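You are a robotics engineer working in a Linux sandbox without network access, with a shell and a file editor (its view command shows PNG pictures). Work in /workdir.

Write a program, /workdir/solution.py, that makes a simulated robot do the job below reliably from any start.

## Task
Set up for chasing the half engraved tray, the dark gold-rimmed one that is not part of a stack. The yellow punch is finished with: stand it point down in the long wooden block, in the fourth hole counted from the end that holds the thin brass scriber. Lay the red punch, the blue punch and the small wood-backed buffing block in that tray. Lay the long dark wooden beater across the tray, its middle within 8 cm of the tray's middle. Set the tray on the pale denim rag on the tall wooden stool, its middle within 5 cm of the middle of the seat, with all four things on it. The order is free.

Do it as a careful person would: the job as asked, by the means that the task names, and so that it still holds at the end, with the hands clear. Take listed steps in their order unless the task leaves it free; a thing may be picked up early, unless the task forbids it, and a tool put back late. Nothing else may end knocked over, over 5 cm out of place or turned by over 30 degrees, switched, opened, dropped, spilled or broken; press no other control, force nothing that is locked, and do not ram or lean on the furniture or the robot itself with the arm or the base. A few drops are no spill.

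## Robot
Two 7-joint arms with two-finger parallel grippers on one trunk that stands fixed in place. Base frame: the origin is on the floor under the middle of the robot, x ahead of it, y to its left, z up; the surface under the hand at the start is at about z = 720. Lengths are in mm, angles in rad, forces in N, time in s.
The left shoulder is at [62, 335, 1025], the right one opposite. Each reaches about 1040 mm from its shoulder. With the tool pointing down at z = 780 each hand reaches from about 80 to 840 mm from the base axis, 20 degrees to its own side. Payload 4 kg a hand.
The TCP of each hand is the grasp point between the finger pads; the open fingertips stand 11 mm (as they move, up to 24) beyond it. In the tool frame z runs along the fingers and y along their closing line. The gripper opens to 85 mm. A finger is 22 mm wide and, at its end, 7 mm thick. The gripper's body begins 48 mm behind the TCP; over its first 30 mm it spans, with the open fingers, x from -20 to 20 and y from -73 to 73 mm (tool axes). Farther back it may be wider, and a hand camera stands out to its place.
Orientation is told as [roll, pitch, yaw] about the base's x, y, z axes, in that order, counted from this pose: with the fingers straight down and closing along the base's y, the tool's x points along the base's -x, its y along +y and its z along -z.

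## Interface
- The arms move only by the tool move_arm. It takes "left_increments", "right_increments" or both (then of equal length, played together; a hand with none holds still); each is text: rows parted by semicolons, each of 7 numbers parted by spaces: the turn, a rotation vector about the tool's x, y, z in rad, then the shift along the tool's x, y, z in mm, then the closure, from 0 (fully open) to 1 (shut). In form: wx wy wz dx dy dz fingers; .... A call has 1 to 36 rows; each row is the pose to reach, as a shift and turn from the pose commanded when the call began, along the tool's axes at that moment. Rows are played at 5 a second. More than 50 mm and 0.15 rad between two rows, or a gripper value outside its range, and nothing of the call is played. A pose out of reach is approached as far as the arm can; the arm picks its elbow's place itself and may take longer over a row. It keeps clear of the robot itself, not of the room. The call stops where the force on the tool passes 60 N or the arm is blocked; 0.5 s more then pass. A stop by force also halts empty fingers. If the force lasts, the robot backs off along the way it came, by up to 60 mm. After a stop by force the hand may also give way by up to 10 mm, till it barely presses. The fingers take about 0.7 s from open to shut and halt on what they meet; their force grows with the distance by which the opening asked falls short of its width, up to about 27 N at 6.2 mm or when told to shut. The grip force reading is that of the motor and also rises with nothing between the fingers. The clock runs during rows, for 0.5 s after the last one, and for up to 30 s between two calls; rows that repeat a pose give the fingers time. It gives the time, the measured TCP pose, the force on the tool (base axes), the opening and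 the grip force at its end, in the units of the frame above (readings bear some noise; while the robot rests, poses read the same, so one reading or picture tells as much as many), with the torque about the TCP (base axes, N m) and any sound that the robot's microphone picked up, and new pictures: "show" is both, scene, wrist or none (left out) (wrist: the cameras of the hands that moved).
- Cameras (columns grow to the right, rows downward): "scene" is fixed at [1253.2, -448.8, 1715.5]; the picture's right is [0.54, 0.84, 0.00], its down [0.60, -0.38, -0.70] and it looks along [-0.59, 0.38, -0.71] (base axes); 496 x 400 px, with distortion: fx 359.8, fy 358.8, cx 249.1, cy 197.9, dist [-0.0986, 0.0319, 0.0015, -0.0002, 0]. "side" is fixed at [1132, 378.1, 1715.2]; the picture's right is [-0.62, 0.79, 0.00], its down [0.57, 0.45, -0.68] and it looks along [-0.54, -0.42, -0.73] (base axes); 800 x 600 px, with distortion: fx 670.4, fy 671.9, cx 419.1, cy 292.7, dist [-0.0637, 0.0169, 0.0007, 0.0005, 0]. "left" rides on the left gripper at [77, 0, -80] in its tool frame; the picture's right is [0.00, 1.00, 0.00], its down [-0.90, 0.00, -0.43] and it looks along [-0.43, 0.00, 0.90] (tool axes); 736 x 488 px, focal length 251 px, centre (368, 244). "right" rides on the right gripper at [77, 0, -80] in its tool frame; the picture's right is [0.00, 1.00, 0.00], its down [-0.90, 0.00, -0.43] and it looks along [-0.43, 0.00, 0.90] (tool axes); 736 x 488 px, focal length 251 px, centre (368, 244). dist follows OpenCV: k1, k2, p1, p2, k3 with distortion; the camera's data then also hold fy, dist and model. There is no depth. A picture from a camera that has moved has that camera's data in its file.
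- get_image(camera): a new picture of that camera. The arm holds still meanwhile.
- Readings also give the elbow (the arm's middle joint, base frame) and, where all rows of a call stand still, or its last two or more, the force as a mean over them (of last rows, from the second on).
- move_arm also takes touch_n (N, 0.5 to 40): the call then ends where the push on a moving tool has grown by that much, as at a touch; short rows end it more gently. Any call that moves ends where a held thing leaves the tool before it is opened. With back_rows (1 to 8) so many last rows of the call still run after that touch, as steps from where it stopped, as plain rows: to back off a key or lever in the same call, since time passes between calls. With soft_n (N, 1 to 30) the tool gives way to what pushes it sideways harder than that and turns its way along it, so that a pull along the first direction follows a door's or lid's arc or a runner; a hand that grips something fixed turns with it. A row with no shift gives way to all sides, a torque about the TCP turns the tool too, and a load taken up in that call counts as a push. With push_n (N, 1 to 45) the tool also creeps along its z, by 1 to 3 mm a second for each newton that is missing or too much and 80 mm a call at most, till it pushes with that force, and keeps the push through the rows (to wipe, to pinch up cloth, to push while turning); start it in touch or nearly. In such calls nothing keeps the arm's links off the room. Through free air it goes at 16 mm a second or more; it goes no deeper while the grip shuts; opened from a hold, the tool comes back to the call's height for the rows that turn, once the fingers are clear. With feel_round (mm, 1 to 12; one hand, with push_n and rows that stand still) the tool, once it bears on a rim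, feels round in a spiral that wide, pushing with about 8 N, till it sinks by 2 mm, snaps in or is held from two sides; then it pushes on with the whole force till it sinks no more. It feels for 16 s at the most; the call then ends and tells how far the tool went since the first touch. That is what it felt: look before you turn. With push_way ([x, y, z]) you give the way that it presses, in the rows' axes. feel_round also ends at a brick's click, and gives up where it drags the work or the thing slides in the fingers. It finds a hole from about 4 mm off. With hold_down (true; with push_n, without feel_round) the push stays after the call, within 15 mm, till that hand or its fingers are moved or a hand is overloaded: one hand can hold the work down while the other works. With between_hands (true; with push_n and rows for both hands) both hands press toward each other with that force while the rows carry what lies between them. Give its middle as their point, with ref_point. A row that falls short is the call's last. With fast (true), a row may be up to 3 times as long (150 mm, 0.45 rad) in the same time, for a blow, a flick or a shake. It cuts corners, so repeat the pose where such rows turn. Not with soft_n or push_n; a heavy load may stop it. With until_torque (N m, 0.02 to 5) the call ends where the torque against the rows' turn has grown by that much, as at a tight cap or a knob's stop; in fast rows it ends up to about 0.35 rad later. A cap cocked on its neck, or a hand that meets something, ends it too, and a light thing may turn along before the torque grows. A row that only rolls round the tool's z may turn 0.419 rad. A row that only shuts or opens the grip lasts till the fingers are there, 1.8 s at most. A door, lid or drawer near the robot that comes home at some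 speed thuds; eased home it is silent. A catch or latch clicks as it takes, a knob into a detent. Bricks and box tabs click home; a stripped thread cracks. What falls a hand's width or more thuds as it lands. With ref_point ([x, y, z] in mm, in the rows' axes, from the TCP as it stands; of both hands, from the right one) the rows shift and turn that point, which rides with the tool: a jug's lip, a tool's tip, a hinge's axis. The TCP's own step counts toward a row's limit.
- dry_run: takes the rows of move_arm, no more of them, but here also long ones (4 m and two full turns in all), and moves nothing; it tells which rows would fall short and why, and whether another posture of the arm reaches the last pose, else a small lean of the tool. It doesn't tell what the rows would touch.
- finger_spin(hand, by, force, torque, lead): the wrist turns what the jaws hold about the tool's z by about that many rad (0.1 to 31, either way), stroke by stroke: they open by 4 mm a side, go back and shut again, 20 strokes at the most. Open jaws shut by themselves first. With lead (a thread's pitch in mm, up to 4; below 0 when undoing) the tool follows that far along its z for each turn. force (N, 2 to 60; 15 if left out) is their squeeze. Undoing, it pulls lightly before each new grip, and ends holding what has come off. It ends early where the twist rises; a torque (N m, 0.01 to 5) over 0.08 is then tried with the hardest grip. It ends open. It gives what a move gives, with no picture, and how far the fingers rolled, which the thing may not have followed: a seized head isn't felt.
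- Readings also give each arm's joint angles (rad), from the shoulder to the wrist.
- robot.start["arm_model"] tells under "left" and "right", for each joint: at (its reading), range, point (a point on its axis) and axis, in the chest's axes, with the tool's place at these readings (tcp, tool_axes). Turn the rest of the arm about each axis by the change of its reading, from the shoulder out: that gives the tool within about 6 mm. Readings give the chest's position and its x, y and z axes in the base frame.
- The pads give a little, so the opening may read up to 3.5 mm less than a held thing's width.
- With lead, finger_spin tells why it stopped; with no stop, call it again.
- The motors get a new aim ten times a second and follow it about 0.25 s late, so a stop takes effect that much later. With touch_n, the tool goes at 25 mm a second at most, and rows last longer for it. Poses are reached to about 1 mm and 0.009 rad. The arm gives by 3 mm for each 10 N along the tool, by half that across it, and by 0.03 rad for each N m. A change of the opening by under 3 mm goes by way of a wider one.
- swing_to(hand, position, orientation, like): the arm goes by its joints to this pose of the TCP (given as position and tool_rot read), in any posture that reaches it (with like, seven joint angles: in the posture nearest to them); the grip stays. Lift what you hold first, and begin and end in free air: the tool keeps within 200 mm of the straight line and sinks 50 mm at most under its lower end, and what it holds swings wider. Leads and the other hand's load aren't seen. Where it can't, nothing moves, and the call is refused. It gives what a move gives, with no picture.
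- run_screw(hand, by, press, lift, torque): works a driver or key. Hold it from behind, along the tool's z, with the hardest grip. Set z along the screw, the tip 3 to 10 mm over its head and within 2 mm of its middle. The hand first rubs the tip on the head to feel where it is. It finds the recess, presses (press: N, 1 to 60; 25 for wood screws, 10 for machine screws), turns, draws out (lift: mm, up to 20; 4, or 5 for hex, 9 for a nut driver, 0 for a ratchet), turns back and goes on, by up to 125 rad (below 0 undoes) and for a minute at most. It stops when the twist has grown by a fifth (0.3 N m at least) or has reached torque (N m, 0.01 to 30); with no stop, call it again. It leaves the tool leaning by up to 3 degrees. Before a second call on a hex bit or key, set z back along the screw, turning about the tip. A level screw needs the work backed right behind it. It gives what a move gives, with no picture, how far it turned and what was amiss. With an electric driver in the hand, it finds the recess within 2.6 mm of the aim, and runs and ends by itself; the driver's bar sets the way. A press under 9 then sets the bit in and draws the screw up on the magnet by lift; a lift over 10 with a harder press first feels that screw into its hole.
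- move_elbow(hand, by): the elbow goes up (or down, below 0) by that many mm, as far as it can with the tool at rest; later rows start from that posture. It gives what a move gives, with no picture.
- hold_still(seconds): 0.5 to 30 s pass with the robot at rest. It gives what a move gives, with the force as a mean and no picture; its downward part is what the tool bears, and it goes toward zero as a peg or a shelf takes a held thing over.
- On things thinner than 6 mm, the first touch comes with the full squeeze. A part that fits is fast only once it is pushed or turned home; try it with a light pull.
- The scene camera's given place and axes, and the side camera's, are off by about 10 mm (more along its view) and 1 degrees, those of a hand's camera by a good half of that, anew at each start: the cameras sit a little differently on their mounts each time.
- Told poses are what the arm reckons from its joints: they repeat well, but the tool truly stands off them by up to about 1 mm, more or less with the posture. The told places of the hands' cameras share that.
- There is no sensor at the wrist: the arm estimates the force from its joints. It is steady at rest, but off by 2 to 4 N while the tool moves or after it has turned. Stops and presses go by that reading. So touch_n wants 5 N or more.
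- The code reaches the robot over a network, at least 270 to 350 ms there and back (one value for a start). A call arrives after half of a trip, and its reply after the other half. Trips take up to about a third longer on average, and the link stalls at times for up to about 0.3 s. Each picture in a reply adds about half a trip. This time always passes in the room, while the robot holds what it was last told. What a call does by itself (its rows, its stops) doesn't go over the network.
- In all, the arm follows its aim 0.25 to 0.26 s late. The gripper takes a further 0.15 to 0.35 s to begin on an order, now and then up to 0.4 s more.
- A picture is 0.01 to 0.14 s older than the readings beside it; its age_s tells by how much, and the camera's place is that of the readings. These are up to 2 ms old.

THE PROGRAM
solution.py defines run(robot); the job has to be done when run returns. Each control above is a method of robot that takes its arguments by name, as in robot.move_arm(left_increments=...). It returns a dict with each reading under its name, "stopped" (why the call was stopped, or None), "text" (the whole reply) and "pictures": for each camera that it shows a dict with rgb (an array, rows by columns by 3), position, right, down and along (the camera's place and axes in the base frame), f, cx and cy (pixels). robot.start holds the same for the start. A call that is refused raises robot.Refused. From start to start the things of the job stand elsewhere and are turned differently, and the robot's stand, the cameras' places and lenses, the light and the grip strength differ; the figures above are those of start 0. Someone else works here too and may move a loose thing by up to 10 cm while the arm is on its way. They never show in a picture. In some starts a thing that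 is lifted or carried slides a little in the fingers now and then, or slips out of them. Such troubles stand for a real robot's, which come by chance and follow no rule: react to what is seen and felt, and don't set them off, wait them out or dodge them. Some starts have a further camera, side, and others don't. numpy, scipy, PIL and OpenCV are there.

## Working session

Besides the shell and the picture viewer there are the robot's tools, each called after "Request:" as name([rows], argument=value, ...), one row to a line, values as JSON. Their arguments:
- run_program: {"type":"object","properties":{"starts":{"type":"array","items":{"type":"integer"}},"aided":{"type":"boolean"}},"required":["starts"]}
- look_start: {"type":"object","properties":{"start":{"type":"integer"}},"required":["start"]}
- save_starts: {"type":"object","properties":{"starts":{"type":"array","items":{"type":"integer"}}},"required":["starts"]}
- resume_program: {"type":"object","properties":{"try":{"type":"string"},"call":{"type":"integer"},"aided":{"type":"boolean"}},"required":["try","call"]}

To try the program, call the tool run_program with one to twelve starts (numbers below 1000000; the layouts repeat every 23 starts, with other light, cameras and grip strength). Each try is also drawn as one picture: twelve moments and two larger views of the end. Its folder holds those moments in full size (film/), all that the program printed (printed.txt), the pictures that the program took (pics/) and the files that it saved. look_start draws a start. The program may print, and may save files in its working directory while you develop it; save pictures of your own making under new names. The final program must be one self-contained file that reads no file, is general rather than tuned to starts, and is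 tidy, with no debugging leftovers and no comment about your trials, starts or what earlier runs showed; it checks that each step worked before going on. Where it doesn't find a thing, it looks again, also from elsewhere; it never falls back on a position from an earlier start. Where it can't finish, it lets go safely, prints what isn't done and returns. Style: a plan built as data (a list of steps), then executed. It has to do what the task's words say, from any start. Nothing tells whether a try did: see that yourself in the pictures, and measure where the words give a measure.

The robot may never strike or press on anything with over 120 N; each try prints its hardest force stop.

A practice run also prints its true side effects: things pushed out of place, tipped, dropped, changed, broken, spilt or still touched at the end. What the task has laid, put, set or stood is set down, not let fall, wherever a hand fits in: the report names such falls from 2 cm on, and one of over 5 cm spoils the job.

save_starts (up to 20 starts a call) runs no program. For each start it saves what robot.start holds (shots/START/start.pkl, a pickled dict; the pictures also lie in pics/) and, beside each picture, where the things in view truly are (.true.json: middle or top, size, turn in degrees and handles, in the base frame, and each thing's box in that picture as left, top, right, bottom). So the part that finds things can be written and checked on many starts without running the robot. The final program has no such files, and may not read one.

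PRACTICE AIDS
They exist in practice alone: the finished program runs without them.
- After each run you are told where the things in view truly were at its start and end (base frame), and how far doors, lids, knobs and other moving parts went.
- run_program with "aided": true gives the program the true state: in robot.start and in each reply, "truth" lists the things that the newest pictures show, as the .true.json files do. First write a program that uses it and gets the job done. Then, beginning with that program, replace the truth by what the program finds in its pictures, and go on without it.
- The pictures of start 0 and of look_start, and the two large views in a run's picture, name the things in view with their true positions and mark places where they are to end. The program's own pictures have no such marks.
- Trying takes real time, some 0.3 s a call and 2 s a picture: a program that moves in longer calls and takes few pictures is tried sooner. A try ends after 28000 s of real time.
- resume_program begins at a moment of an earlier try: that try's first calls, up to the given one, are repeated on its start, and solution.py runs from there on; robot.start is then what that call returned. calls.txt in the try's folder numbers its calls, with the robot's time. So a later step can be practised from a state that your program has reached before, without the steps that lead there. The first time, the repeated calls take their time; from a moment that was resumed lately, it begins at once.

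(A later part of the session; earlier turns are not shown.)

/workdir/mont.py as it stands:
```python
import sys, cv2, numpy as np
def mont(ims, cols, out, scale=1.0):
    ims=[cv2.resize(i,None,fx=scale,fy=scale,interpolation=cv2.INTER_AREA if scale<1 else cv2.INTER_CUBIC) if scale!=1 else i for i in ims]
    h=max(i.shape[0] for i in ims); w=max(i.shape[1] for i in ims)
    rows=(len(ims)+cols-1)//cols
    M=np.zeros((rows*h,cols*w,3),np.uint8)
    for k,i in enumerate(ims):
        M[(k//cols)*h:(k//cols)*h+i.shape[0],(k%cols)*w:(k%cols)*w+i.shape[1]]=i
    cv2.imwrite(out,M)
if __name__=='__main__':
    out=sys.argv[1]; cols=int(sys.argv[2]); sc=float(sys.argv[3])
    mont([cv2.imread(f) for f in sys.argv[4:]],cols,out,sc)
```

View /workdir/v/a.png

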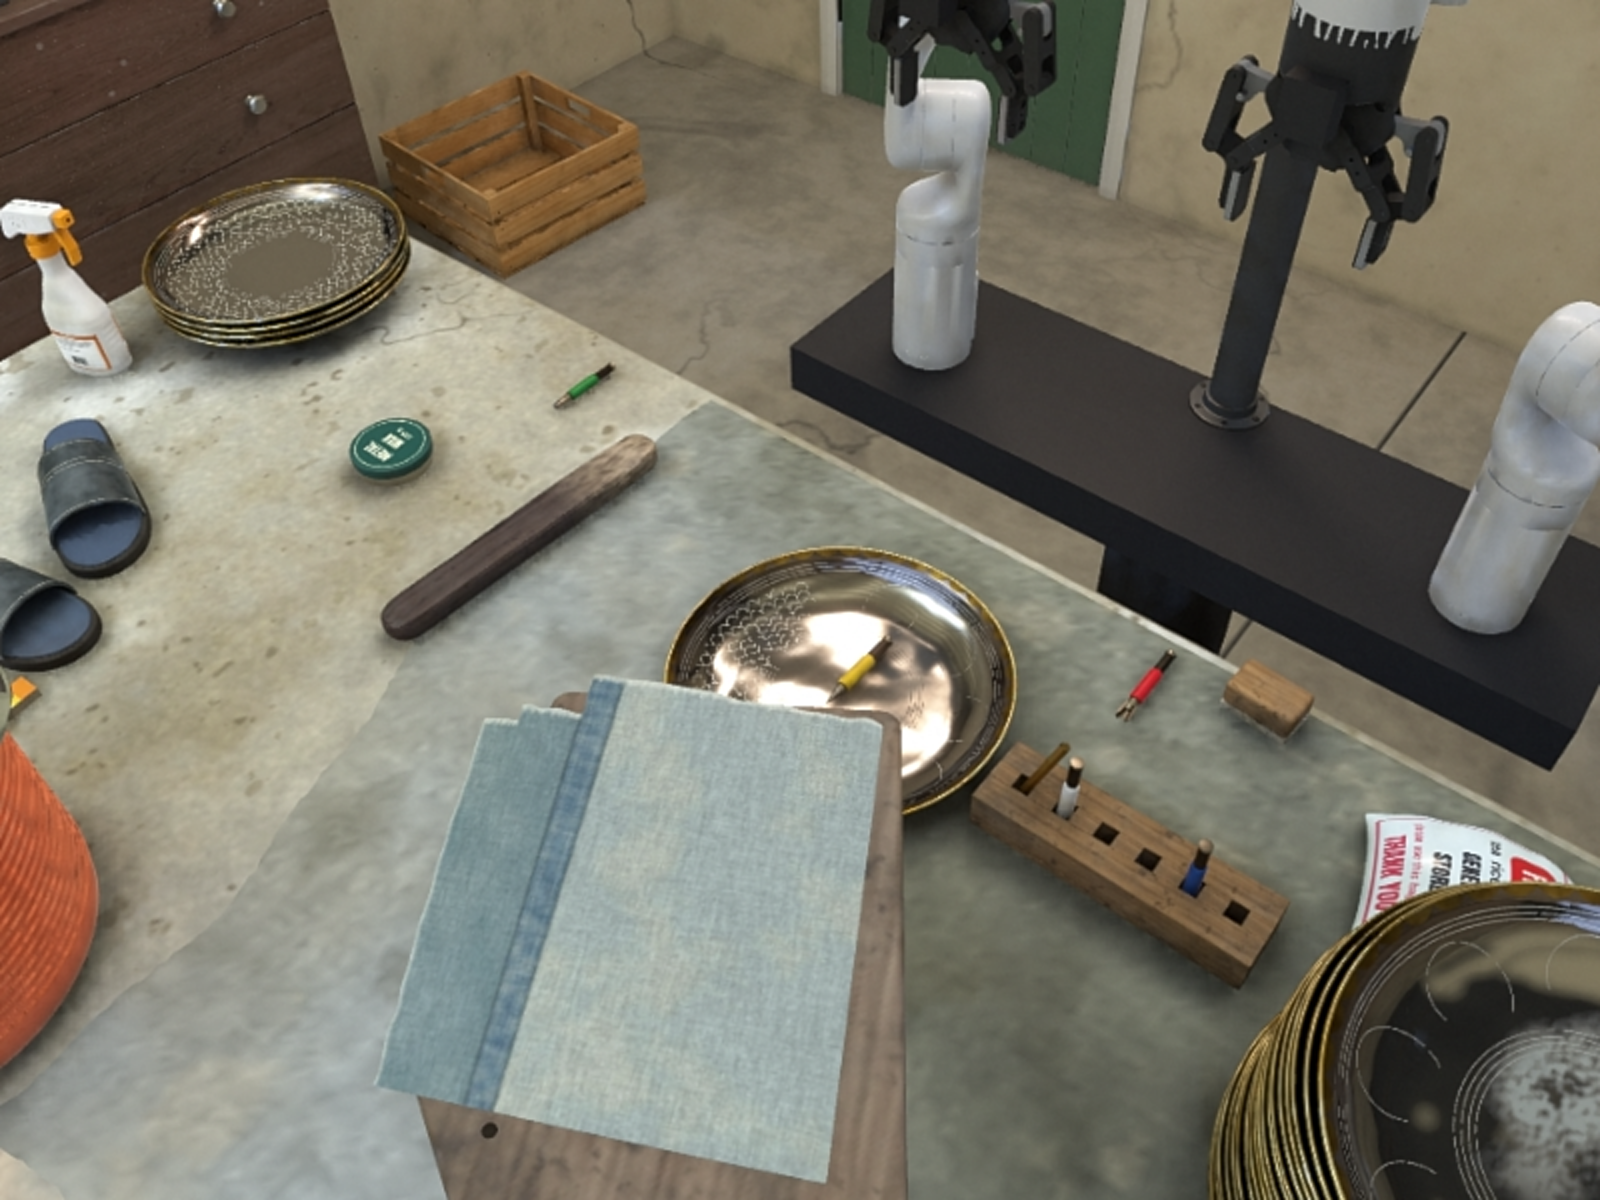

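View /workdir/v/b.png

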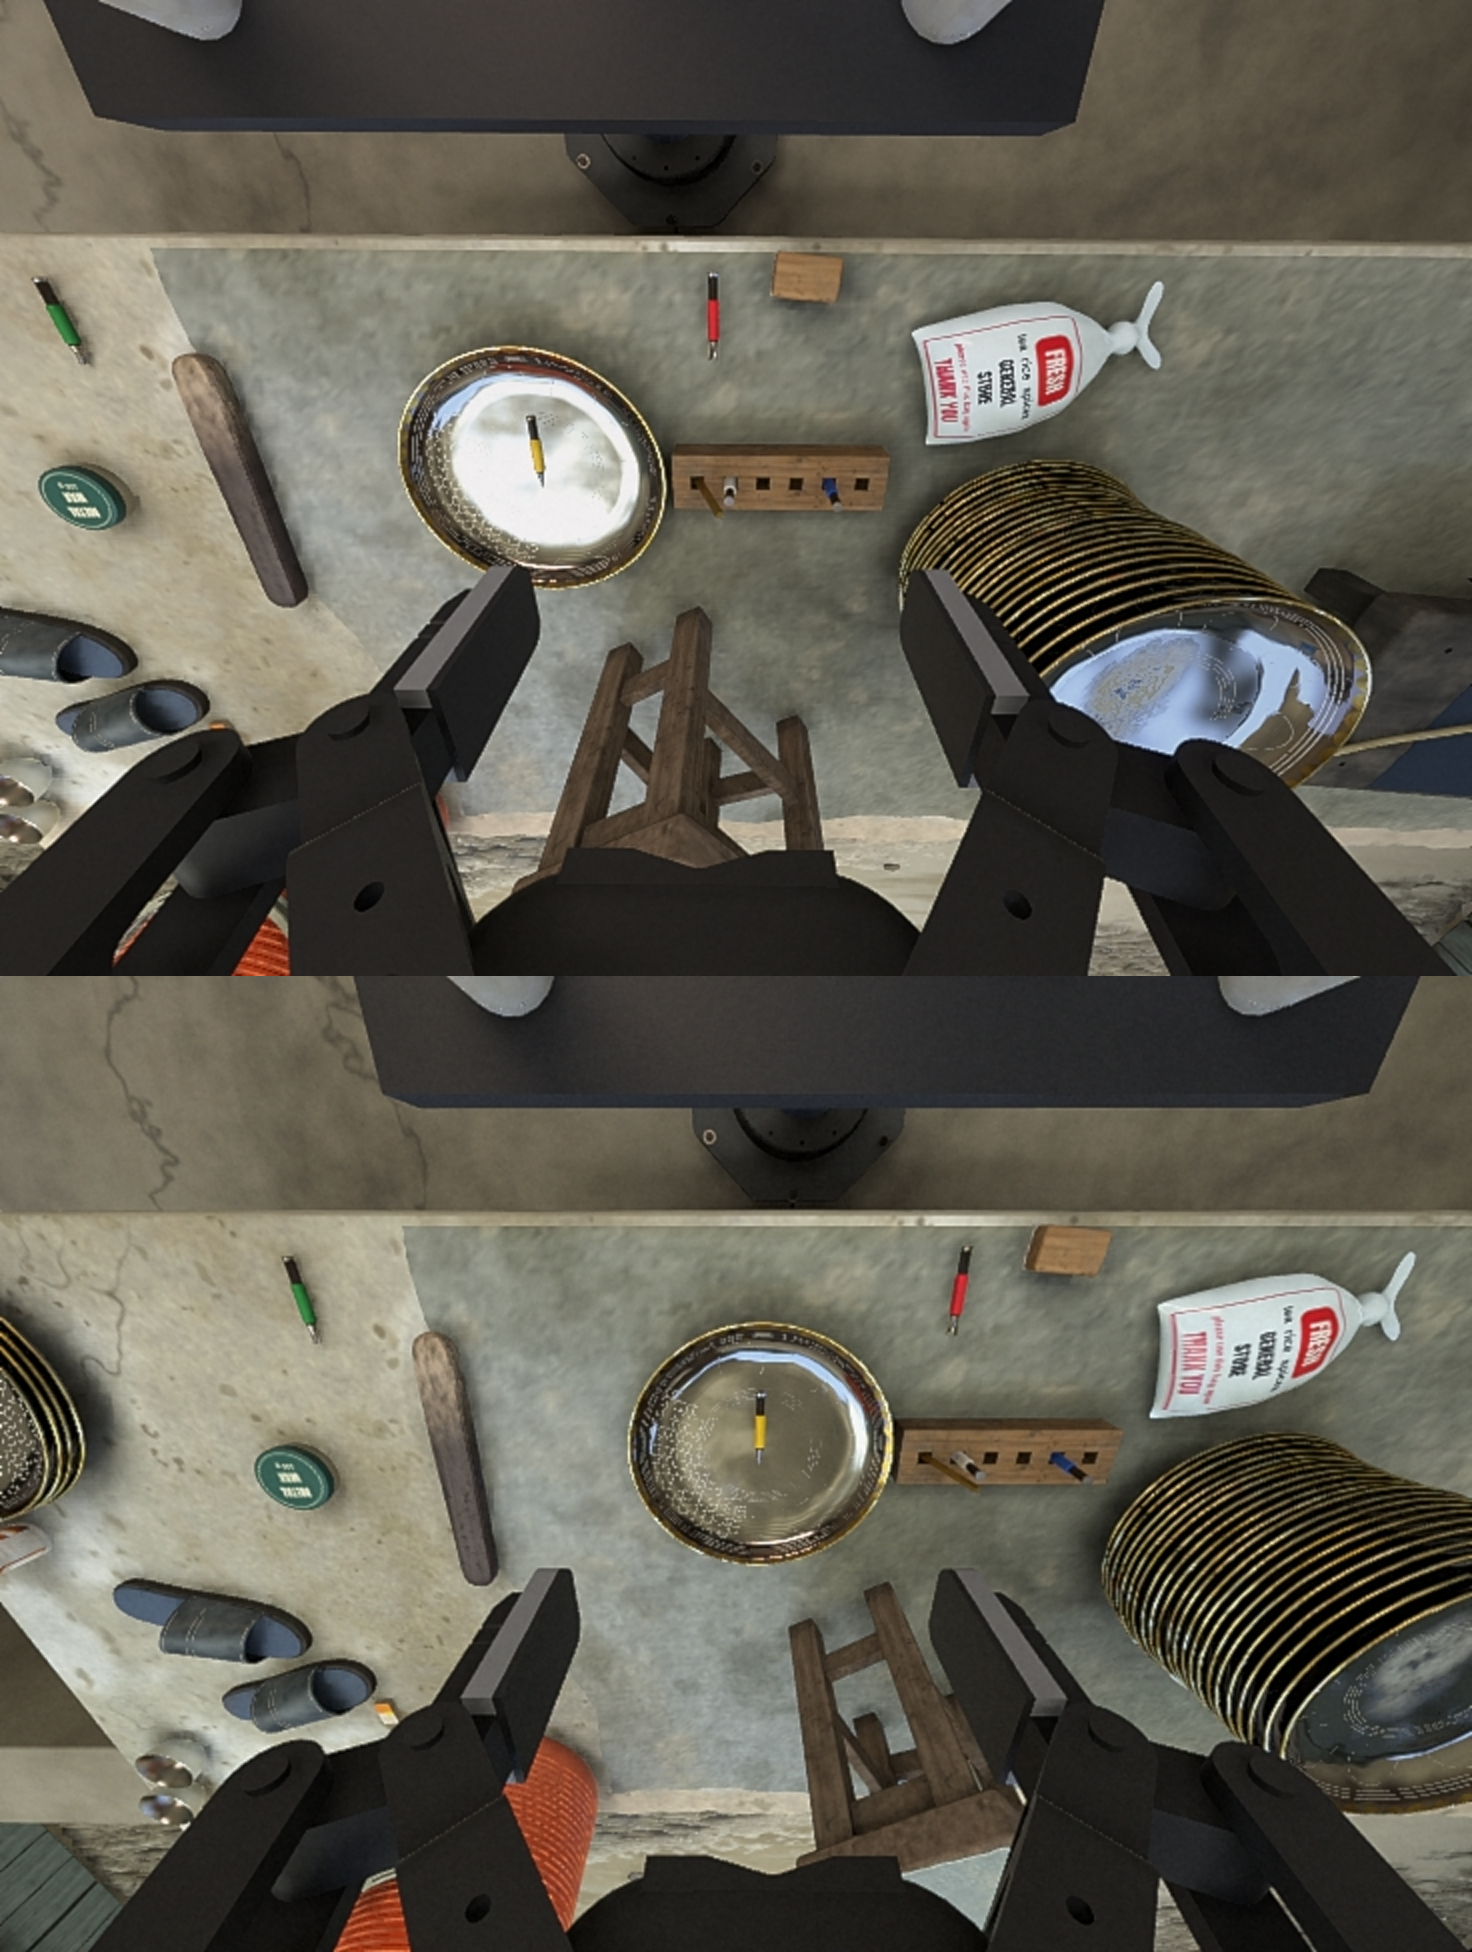

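View /workdir/v/c.png

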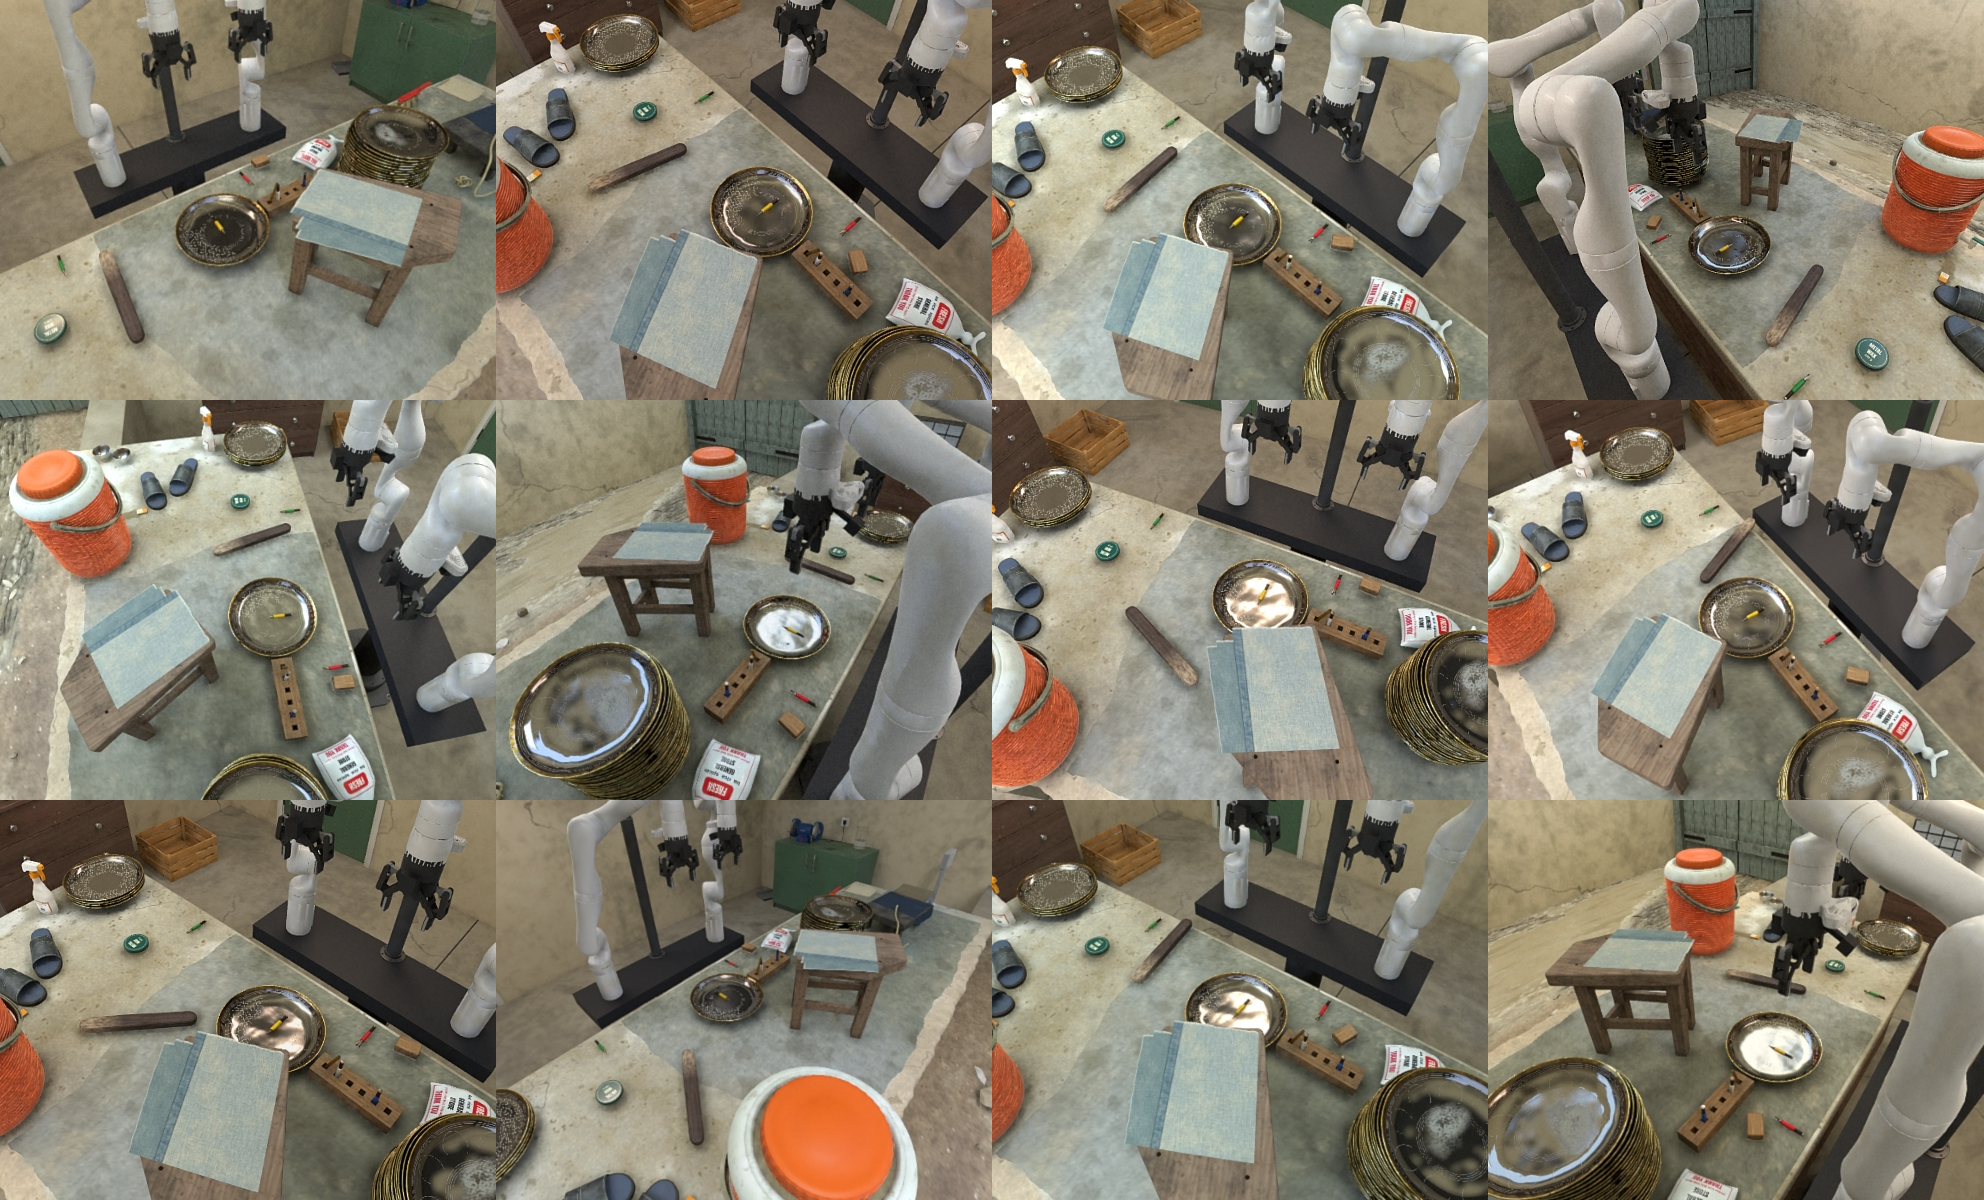

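```bash
cd /workdir; cat > util.py <<'E'
import pickle, json, glob, cv2, numpy as np
from mont import mont
def start(s): return pickle.load(open(f'/workdir/shots/{s}/start.pkl','rb'))
def truth(s):
    th={}
    for f in glob.glob(f'/workdir/shots/{s}/pics/*.true.json'):
        for t in json.load(open(f))['things']: th[t['name'].split()[0]]=t
    return th
def proj(p,P):
    P=np.asarray(P,float)-p['position']
    x=P@p['right']; y=P@p['down']; z=P@p['along']
    z=np.where(z>1,z,np.nan); x=x/z; y=y/z
    if 'dist' in p:
        k1,k2,p1,p2,k3=p['dist']; r=x*x+y*y; g=1+k1*r+k2*r*r+k3*r**3
        x,y=x*g+2*p1*x*y+p2*(r+2*x*x), y*g+p1*(r+2*y*y)+2*p2*x*y
    return np.stack([p['f']*x+p['cx'],p.get('fy',p['f'])*y+p['cy']],-1)
def ortho(p,c,z,half,res=1.0):
    n=int(2*half/res); a=(np.arange(n)-n/2+.5)*res
    X,Y=np.meshgrid(c[0]-a,c[1]-a,indexing='ij')
    uv=np.nan_to_num(proj(p,np.stack([X,Y,np.full_like(X,z)],-1)),nan=-1).astype(np.float32)
    return cv2.remap(p['rgb'][...,::-1].copy(),uv[...,0],uv[...,1],cv2.INTER_CUBIC)
def loadpic(path):
    d=json.load(open(path[:-4]+'.json'))
    p={k:(np.array(v) if isinstance(v,list) else v) for k,v in d.items()}
    p['rgb']=cv2.imread(path)[...,::-1].copy()
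    return p
E
python3 - <<'E'
from util import *
ims=[]
for s,c in [(4,'scene'),(6,'side'),(7,'side'),(10,'side'),(12,'side'),(18,'side'),(0,'scene'),(3,'scene')]:
    st=start(s); t=truth(s)['seat']['top']
    im=ortho(st['pictures'][c],t,1076,300,1.5)
    cv2.drawMarker(im,(200,200),(0,0,255)); cv2.circle(im,(200,200),107,(0,255,0))
    ims.append(im)
mont(ims,4,'v/a.png')
E
```

```text
(no output)
```

View /workdir/v/a.png

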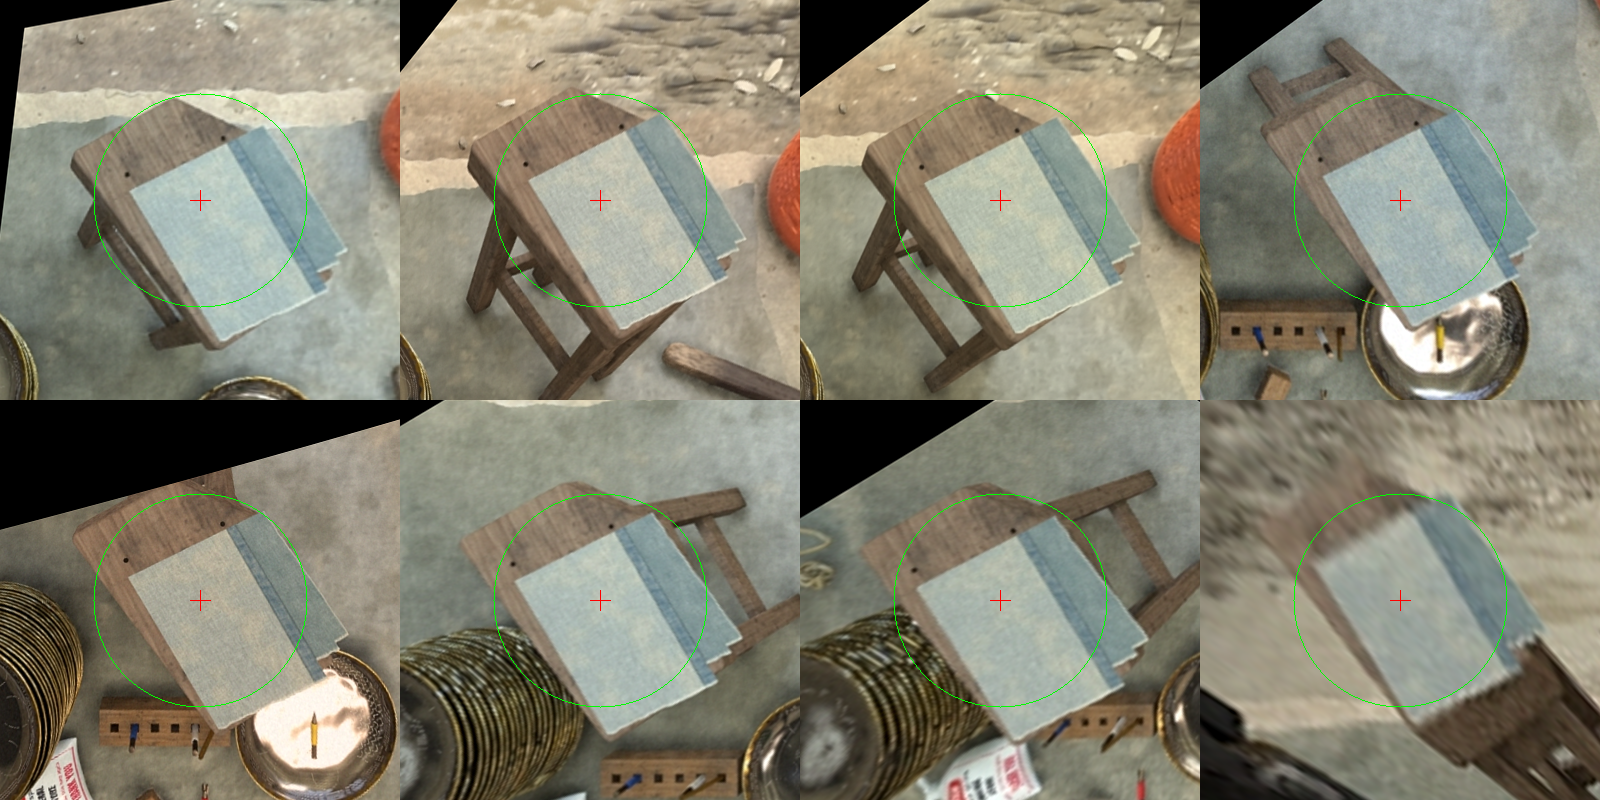

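```bash
cd /workdir; cat > xlib.py <<'E'
import numpy as np, cv2, pickle
from scipy.spatial.transform import Rotation as Rot
np.set_printoptions(precision=2,suppress=True,linewidth=160)
R0=np.diag([-1.,1.,-1.])
def V(*a): return np.array(a,float)
def unit(v): return np.asarray(v,float)/np.linalg.norm(v)
def rv(v): return Rot.from_rotvec(v).as_matrix()
def logr(R): return Rot.from_matrix(R).as_rotvec()
def tool(az,tilt,cam_top=True):
    """tool leaning by tilt (deg) so that it points toward azimuth az (deg)"""
    a,t=np.radians(az),np.radians(tilt)
    h=V(np.cos(a),np.sin(a),0); z=h*np.sin(t)-V(0,0,1)*np.cos(t); x=h*np.cos(t)+V(0,0,1)*np.sin(t)
    if not cam_top: x=-x
    return np.column_stack([x,np.cross(z,x),z])
def clo(gap): return float(np.clip(1-gap/85.,0,1))
class X:
    def __init__(s,robot):
        s.r=robot; s.last=robot.start; s.grip={'left':0.,'right':0.}
        s.cmd={h:s.pose(h) for h in s.grip}
    def pose(s,h):
        return np.array(s.last[h+'_position'],float), Rot.from_euler('xyz',s.last[h+'_tool_rot']).as_matrix()@R0
    def rep(s,h,tag=''):
        l=s.last; p,R=s.pose(h); cp,cR=s.cmd[h]
        print(f"{tag:10s} t={l['clock']:.1f} {h[0]} p={p} dp={p-cp} dr={logr(R@cR.T)*1000} F={l[h+'_wrist_force']} T={l[h+'_torque']} gap={l[h+'_finger_gap']} gf={l[h+'_finger_force']} q={np.array(l[h+'_joint angles'])} el={l[h+'_elbow']} stop={l['stopped']}")
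    def go(s,tg,step=40,rstep=0.13,grip=None,hold=0,tag='',**kw):
        """tg: {hand:[(p,R),...]}"""
        n=len(next(iter(tg.values()))); paths={h:[] for h in tg}; cur={h:s.cmd[h] for h in tg}
        for i in range(n):
            k=1
            for h in tg:
                p,R=tg[h][i]; k=max(k,int(np.ceil(max(np.linalg.norm(p-cur[h][0])/step,np.linalg.norm(logr(cur[h][1].T@R))/rstep))))
            for h in tg:
                p,R=tg[h][i]; p0,Ra=cur[h]; w=logr(Ra.T@R)
                paths[h]+=[(p0+(p-p0)*j/k,Ra@rv(w*j/k)) for j in range(1,k+1)]; cur[h]=(np.array(p,float),R)
        for h in tg:
            paths[h]+=[paths[h][-1]]*hold
            if grip is not None: s.grip[h]=grip
        N=len(paths[h]); show=kw.pop('show',None)
        for a in range(0,N,36):
            args=dict(kw)
            if show and a+36>=N: args['show']=show
            for h in tg:
                p0,Ra=s.cmd[h]
                args[h+'_increments']=';'.join(' '.join(f'{v:.5f}' for v in [*logr(Ra.T@R),*(Ra.T@(p-p0)),s.grip[h]]) for p,R in paths[h][a:a+36])
            s.last=s.r.move_arm(**args)
            for h in tg:
                s.cmd[h]=paths[h][a:a+36][-1]; s.rep(h,tag)
            extra=[l for l in s.last['text'].split('\n') if not l.startswith(('clock','left_','right_','chest'))]
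            if extra: print('    >>',extra)
            if s.last['stopped']:
                for h in tg: s.cmd[h]=s.pose(h)
                return False
        return True
    def to(s,h,p,R=None,**kw): return s.go({h:[(np.array(p,float),s.cmd[h][1] if R is None else R)]},**kw)
    def by(s,h,d,**kw): return s.to(h,s.cmd[h][0]+np.array(d,float),**kw)
    def fingers(s,h,g,**kw): return s.by(h,(0,0,0),grip=g,**kw)
    def swing(s,h,p,R,like=None):
        kw={} if like is None else dict(like=list(map(float,like)))
        s.last=s.r.swing_to(hand=h,position=list(map(float,p)),orientation=list(map(float,Rot.from_matrix(R@R0.T).as_euler('xyz'))),**kw)
        s.cmd[h]=(np.array(p,float),R); s.rep(h,'swing')
    def still(s,h,t=1.0,tag='still'):
        s.last=s.r.hold_still(seconds=t); s.rep(h,tag)
    def pic(s,c):
        r=s.r.get_image(camera=c); return r['pictures'][c]
    def truth(s,r=None):
        r=r or s.r.start
        T=r['truth']; T=T['things'] if isinstance(T,dict) else T
        return {t['name'].split()[0]:t for t in T}
E
cat > e1.py <<'E'
def run(robot):
    x=X(robot); print(robot.start.keys()); T=x.truth(); print(T.keys())
    C=V(*T['half']['centre']); H=V(*T['third']['top'])
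    x.to('right',V(400,-330,1100),tool(60,0,False))
    x.to('right',V(C[0],C[1]-260,800),tool(90,35,False),show='wrist')
    r=robot.get_image(camera='side'); print(r.keys(), r['text'])
    x.to('left',V(H[0]-40,H[1]-20,900),tool(0,0,False),show='wrist')
    x.to('left',V(H[0]-50,H[1]+20,850),tool(0,40,False),show='wrist')
    x.pic('side')
    x.to('left',V(450,200,950),tool(-60,0,False))
    x.to('left',V(500,50,950),tool(-90,30,False),show='wrist')
    x.to('left',V(500,150,1250),tool(-90,0,False))
    x.to('left',V(600,170,1300),tool(180,0,False))
    x.to('left',V(750,170,1300),tool(0,50,True),show='wrist')
    x.fingers('left',1.0,show='wrist')
    for g in (0.8,0.6,0.4,0.2,0.0): x.fingers('left',g)
E
cat xlib.py e1.py > solution.py
```

```text
(no output)
```

Request:
run_program(starts=[0], aided=true)

```text
start 0: the program ran to its end; ended at 34 s after 17 calls; force stops 0; side effects: none; picture: runs/003_start0/film.png
truly, at the start (base frame, mm): yellow dot punch middle [502.0, -100.0, 737.0], turned -90.0 degrees; third hole from the left in the punch block top [530.0, 220.0, 728.0], turned -90.0 degrees; red scale punch middle [342.0, 120.0, 726.0], turned 0.0 degrees; half engraved tray middle [530.0, -100.0, 741.0], turned -90.0 degrees; blue ring punch middle [530.0, 260.0, 776.0], turned -90.0 degrees; felt buffing block middle [299.0, 220.0, 737.0], turned 85.0 degrees; wooden beater middle [564.0, -487.0, 735.0], turned 177.0 degrees; seat of the work stool top [945.0, 132.0, 1076.0], turned -90.0 degrees
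truly, at the end (base frame, mm): yellow dot punch middle [502.0, -100.0, 737.0], turned -90.0 degrees; third hole from the left in the punch block top [530.0, 220.0, 728.0], turned -90.0 degrees; red scale punch middle [342.0, 120.0, 726.0], turned 0.0 degrees; half engraved tray middle [530.0, -100.0, 741.0], turned -90.0 degrees; blue ring punch middle [530.0, 260.0, 776.0], turned -90.0 degrees; felt buffing block middle [299.0, 220.0, 737.0], turned 85.0 degrees; wooden beater middle [564.0, -487.0, 735.0], turned 177.0 degrees; seat of the work stool top [945.0, 132.0, 1076.0], turned -90.0 degrees; brass scriber middle [530.0, 111.0, 786.0], turned -90.0 degrees; white line punch middle [527.0, 140.0, 776.0], turned -90.0 degrees; punch block middle [530.0, 200.0, 741.0], turned -90.0 degrees; green star punch middle [352.0, -620.0, 726.0], turned -90.0 degrees; denim rag middle [916.0, 61.0, 1074.0], its own corners [[744.0, 103.0, 1075.0], [883.0, -94.0, 1068.0], [1074.0, 36.0, 1074.0], [972.0, 240.0, 1075.0]], 100% lying open; work stool middle [932.0, 122.0, 897.0], turned -62.0 degrees
ar as the arm can: row 1 (row 1: joint 6, 7 at its end (1 is at the shoulder); short by 9.0 mm and 0.122 rad)', "left joints allow a turn about the tool's z of: [0.0, -6.283]"]
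           t=24.1 l p=[483.4 105.4 994.4] dp=[-266.6  -64.6 -305.6] dr=[-936.12  847.5  1501.42] F=[-1.0, 3.0, 4.6] T=[0.02, -0.23, 0.01] gap=85.1 gf=0.1 q=[-0.16  1.45 -2.31  1.58  1.41  2.05  3.06] el=[469.2, 411.9, 1079.0] stop=None
    >> ['left hand out of reach, approached as far as the arm can: row 1 (row 1: joint 6, 7 at its end (1 is at the shoulder); short by 10.0 mm and 0.052 rad)', "left joints allow a turn about the tool's z of: [0.0, -6.283]"]
           t=26.2 l p=[483.3 105.2 994.6] dp=[-266.7  -64.8 -305.4] dr=[-935.3   846.77 1501.79] F=[-0.8, 4.4, 3.7] T=[-0.21, -0.23, 0.09] gap=0.0 gf=21.8 q=[-0.16  1.45 -2.31  1.58  1.41  2.05  3.06] el=[469.2, 411.9, 1079.0] stop=None
    >> ["left joints allow a turn about the tool's z of: [0.0, -6.283]"]
           t=27.8 l p=[483.3 105.2 994.6] dp=[-266.7  -64.8 -305.4] dr=[-935.3   846.77 1501.79] F=[-1.1, 4.0, 4.1] T=[-0.15, -0.21, 0.06] gap=16.8 gf=0.1 q=[-0.16  1.45 -2.31  1.58  1.41  2.05  3.06] el=[469.2, 411.9, 1079.0] stop=None
    >> ["left joints allow a turn about the tool's z of: [0.0, -6.283]"]
           t=29.2 l p=[483.3 105.2 994.6] dp=[-266.7  -64.8 -305.4] dr=[-935.3   846.77 1501.79] F=[-0.5, 4.4, 4.5] T=[-0.24, -0.16, 0.03] gap=33.9 gf=0.0 q=[-0.16  1.45 -2.31  1.58  1.41  2.05  3.06] el=[469.2, 411.9, 1079.0] stop=None
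    >> ["left joints allow a turn about the tool's z of: [0.0, -6.283]"]
           t=30.8 l p=[483.3 105.2 994.6] dp=[-266.7  -64.8 -305.4] dr=[-935.3   846.77 1501.79] F=[-0.4, 3.9, 5.1] T=[-0.14, -0.15, 0.02] gap=50.9 gf=0.1 q=[-0.16  1.45 -2.31  1.58  1.41  2.05  3.06] el=[469.2, 411.9, 1079.0] stop=None
    >> ["left joints allow a turn about the tool's z of: [0.0, -6.283]"]
           t=32.2 l p=[483.3 105.2 994.6] dp=[-266.7  -64.8 -305.4] dr=[-935.3   846.77 1501.79] F=[-0.4, 3.0, 5.1] T=[-0.06, -0.17, 0.06] gap=68.0 gf=0.1 q=[-0.16  1.45 -2.31  1.58  1.41  2.05  3.06] el=[469.2, 411.9, 1079.0] stop=None
    >> ["left joints allow a turn about the tool's z of: [0.0, -6.283]"]
           t=33.7 l p=[483.3 105.2 994.6] dp=[-266.7  -64.8 -305.4] dr=[-935.3   846.77 1501.79] F=[-0.3, 3.5, 4.4] T=[-0.09, -0.16, -0.03] gap=84.8 gf=0.0 q=[-0.16  1.45 -2.31  1.58  1.41  2.05  3.06] el=[469.2, 411.9, 1079.0] stop=None
    >> ["left joints allow a turn about the tool's z of: [0.0, -6.283]"]
```

```bash
cd /workdir; ls -R | grep -v shots | head -60
```

```text
.:
e1.py
mont.py
pics
runs
solution.py
start0
tab.py
util.py
v
xlib.py

./pics:

./runs:
003_start0

./runs/003_start0:
calls.txt
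film
film.png
pics
printed.txt
solution.py

./runs/003_start0/film:
00_0s.png
01_5s.png
02_5s.png
03_13s.png
04_13s.png
05_21s.png
06_21s.png
07_26s.png
08_26s.png
09_32s.png
10_32s.png
11_34s.png

./runs/003_start0/pics:
000_left.json
000_left.png
000_right.json
000_right.png
000_scene.json
000_scene.png
000_side.json
000_side.png
003_right.json
003_right.png
004_side.json
004_side.png
005_left.json
005_left.png
006_left.json
006_left.png
008_side.json
008_side.png
010_left.json
010_left.png
```

```bash
cd /workdir; head -c 6000 runs/003_start0/printed.txt; P=runs/003_start0/pics; ls $P; python3 mont.py v/a.png 2 1.3 $P/003_right.png $P/005_left.png $P/006_left.png $P/010_left.png;  python3 mont.py v/b.png 2 1.2 $P/004_side.png $P/008_side.png
```

```text
dict_keys(['stopped', 'text', 'clock', 'left_position', 'left_tool_rot', 'left_wrist_force', 'left_torque', 'left_finger_gap', 'left_finger_force', 'left_joint angles', 'left_elbow', 'right_position', 'right_tool_rot', 'right_wrist_force', 'right_torque', 'right_finger_gap', 'right_finger_force', 'right_joint angles', 'right_elbow', 'chest position', 'chest axes', 'truth', 'pictures', 'arm_model'])
dict_keys(['yellow', 'third', 'red', 'half', 'blue', 'felt', 'wooden', 'seat'])
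           t=5.1 r p=[ 400.4 -329.6 1100.2] dp=[0.4 0.4 0.2] dr=[ 9.39 -7.73 -0.21] F=[3.0, 5.4, 1.0] T=[-0.93, 0.52, 0.07] gap=85.1 gf=0.0 q=[-0.82  0.96 -2.14  1.6   0.87  2.    3.06] el=[282.1, -589.9, 1271.1] stop=None
    >> ["right joints allow a turn about the tool's z of: [6.283, 0.0]"]
           t=6.5 r p=[ 431.3 -336.  1025.2] dp=[-98.7  24.  225.2] dr=[-446.31  122.12 -388.91] F=[1.8, 5.4, -0.5] T=[-0.88, 0.36, 0.1] gap=85.1 gf=0.1 q=[-0.76  1.3  -2.3   1.74  1.08  2.05  3.06] el=[341.8, -620.1, 1141.0] stop=None
    >> ['right hand out of reach, approached as far as the arm can: row 3 (row 3: joint 6, 7 at its end (1 is at the shoulder); short by 29.0 mm and 0.07 rad)', "right joints allow a turn about the tool's z of: [6.283, 0.0]"]
dict_keys(['stopped', 'text', 'taken', 'truth', 'pictures']) taken
           t=9.9 l p=[490.6 200.4 899.9] dp=[ 0.6  0.4 -0.1] dr=[-0.  2.  2.] F=[-0.5, 0.8, 0.0] T=[-0.07, -0.33, -0.1] gap=85.1 gf=0.2 q=[ 0.24  0.49 -0.07  1.72  0.04  0.94  2.82] el=[254.1, 287.8, 1396.0] stop=None
    >> ["left joints allow a turn about the tool's z of: [1.222, -6.283]"]
           t=12.8 l p=[480.6 240.2 850.5] dp=[0.6 0.2 0.5] dr=[ 0.    0.13 -3.  ] F=[-2.3, -0.1, 0.3] T=[0.11, -0.32, 0.06] gap=85.1 gf=0.1 q=[ 0.73  0.5   0.47  2.53 -0.05 -0.5   2.81] el=[217.0, 197.0, 1392.1] stop=None
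    >> ["left joints allow a turn about the tool's z of: [0.175, -6.283]"]
           t=17.4 l p=[449.2 199.2 949.3] dp=[-0.8 -0.8 -0.7] dr=[ 2.73 -0.73  3.2 ] F=[0.7, 1.1, 3.3] T=[-0.09, -0.09, -0.05] gap=85.1 gf=0.0 q=[-0.48  0.81 -1.45  1.74  0.83  1.37  3.05] el=[322.1, 479.9, 1318.2] stop=None
    >> ["left joints allow a turn about the tool's z of: [0.349, -6.283]"]
           t=20.5 l p=[488.2  84.  950.7] dp=[-11.8  34.    0.7] dr=[114.95  30.61 114.97] F=[-0.2, 4.1, 5.0] T=[-0.2, -0.19, -0.15] gap=85.1 gf=0.2 q=[-0.13  1.67 -2.45  1.7   1.57  2.05  3.06] el=[474.1, 400.0, 987.0] stop=None
    >> ['left hand out of reach, approached as far as the arm can: row 5 (row 5: joint 6, 7 at its end (1 is at the shoulder); short by 10.0 mm and 0.052 rad)', "left joints allow a turn about the tool's z of: [0.0, -6.109]"]
           t=22.0 l p=[486.8  94.6 999.1] dp=[ -13.2  -55.4 -250.9] dr=[-325.88   -0.96  129.2 ] F=[-0.7, 3.5, 3.2] T=[-0.01, -0.18, 0.13] gap=85.1 gf=0.1 q=[-0.14  1.49 -2.38  1.59  1.45  2.05  3.06] el=[472.0, 407.0, 1061.0] stop=None
    >> ['left hand out of reach, approached as far as the arm can: row 2 (row 2: joint 6, 7 at its end (1 is at the shoulder); short by 30.0 mm and 0.052 rad)', "left joints allow a turn about the tool's z of: [0.0, -6.283]"]
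           t=23.0 l p=[486.2  93.8 998.8] dp=[-113.8  -76.2 -301.2] dr=[-262.28  260.12 1686.35] F=[-0.9, 2.6, 2.4] T=[-0.04, -0.03, 0.08] gap=85.1 gf=0.0 q=[-0.14  1.5  -2.38  1.59  1.45  2.05  3.05] el=[472.9, 406.1, 1060.9] stop=None
    >> ['left hand out of reach, approached as far as the arm can: row 1 (row 1: joint 6, 7 at its end (1 is at the shoulder); short by 9.0 mm and 0.122 rad)', "left joints allow a turn about the tool's z of: [0.0, -6.283]"]
           t=24.1 l p=[483.4 105.4 994.4] dp=[-266.6  -64.6 -305.6] dr=[-936.12  847.5  1501.42] F=[-1.0, 3.0, 4.6] T=[0.02, -0.23, 0.01] gap=85.1 gf=0.1 q=[-0.16  1.45 -2.31  1.58  1.41  2.05  3.06] el=[469.2, 411.9, 1079.0] stop=None
    >> ['left hand out of reach, approached as far as the arm can: row 1 (row 1: joint 6, 7 at its end (1 is at the shoulder); short by 10.0 mm and 0.052 rad)', "left joints allow a turn about the tool's z of: [0.0, -6.283]"]
           t=26.2 l p=[483.3 105.2 994.6] dp=[-266.7  -64.8 -305.4] dr=[-935.3   846.77 1501.79] F=[-0.8, 4.4, 3.7] T=[-0.21, -0.23, 0.09] gap=0.0 gf=21.8 q=[-0.16  1.45 -2.31  1.58  1.41  2.05  3.06] el=[469.2, 411.9, 1079.0] stop=None
    >> ["left joints allow a turn about the tool's z of: [0.0, -6.283]"]
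           t=27.8 l p=[483.3 105.2 994.6] dp=[-266.7  -64.8 -305.4] dr=[-935.3   846.77 1501.79] F=[-1.1, 4.0, 4.1] T=[-0.15, -0.21, 0.06] gap=16.8 gf=0.1 q=[-0.16  1.45 -2.31  1.58  1.41  2.05  3.06] el=[469.2, 411.9, 1079.0] stop=None
    >> ["left joints allow a turn about the tool's z of: [0.0, -6.283]"]
           t=29.2 l p=[483.3 105.2 994.6] dp=[-266.7  -64.8 -305.4] dr=[-935.3   846.77 1501.79] F=[-0.5, 4.4, 4.5] T=[-0.24, -0.16, 0.03] gap=33.9 gf=0.0 q=[-0.16  1.45 -2.31  1.58  1.41  2.05  3.06] el=[469.2, 411.9, 1079.0] stop=None
    >> ["left joints allow a turn about the tool's z of: [0.0, -6.283]"]
           t=30.8 l p=[483.3 105.2 994.6] dp=[-266.7  -64.8 -305.4] dr=[-935.3   846.77 1501.79] F=[-0.4, 3.9, 5.1] T=[-0.14, -0.15, 0.02] gap=50.9 gf=0.1 q=[-0.16  1.45 -2.31  1.58  1.41  2.05  3.06] el=[469.2, 411.9, 1079.0] stop=None
    >> ["left joints allow a turn about the tool's z of: [0.0, -6.283]"]
           t=32.2 l p=[483.3 105.2 994.6] dp=[-266.7  -64.8 -305.4] dr=[-935.3   846.77 1501.79] F=[-0.4, 3.0, 5.1] T=[-0.06, -0.17, 0.06] gap=68.0 gf=0.1 q=[-0.16  1.45 -2.31  1.58  1.41  2.05  3.06] el=[469.2, 411.9, 1079.0] stop=None
    >> ["left joints allow a turn about the tool's z of: [0.0, -6.283]"]
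           t=33.7 l p=[483.3 105.2 994.6] dp=[-266.7  -64.8 -305.4] dr=[-935.3   846.77 1501.79] F=[-0.3, 3.5, 4.4] T=[-0.09, -0.16, -0.03] gap=84.8 gf=0.0 q=[-0.16  1.45 -2.31  1.58  1.41  2.05  3.06] el=[469.2, 411.9, 1079.0] stop=None
    >> ["left joints allow a turn about the tool's z of: [0.0, -6.283]"]
000_left.json
000_left.png
000_right.json
000_right.png
000_scene.json
000_scene.png
000_side.json
000_side.png
003_right.json
003_right.png
004_side.json
004_side.png
005_left.json
005_left.png
006_left.json
006_left.png
008_side.json
008_side.png
010_left.json
010_left.png
014_left.json
014_left.png
015_left.json
015_left.png
```

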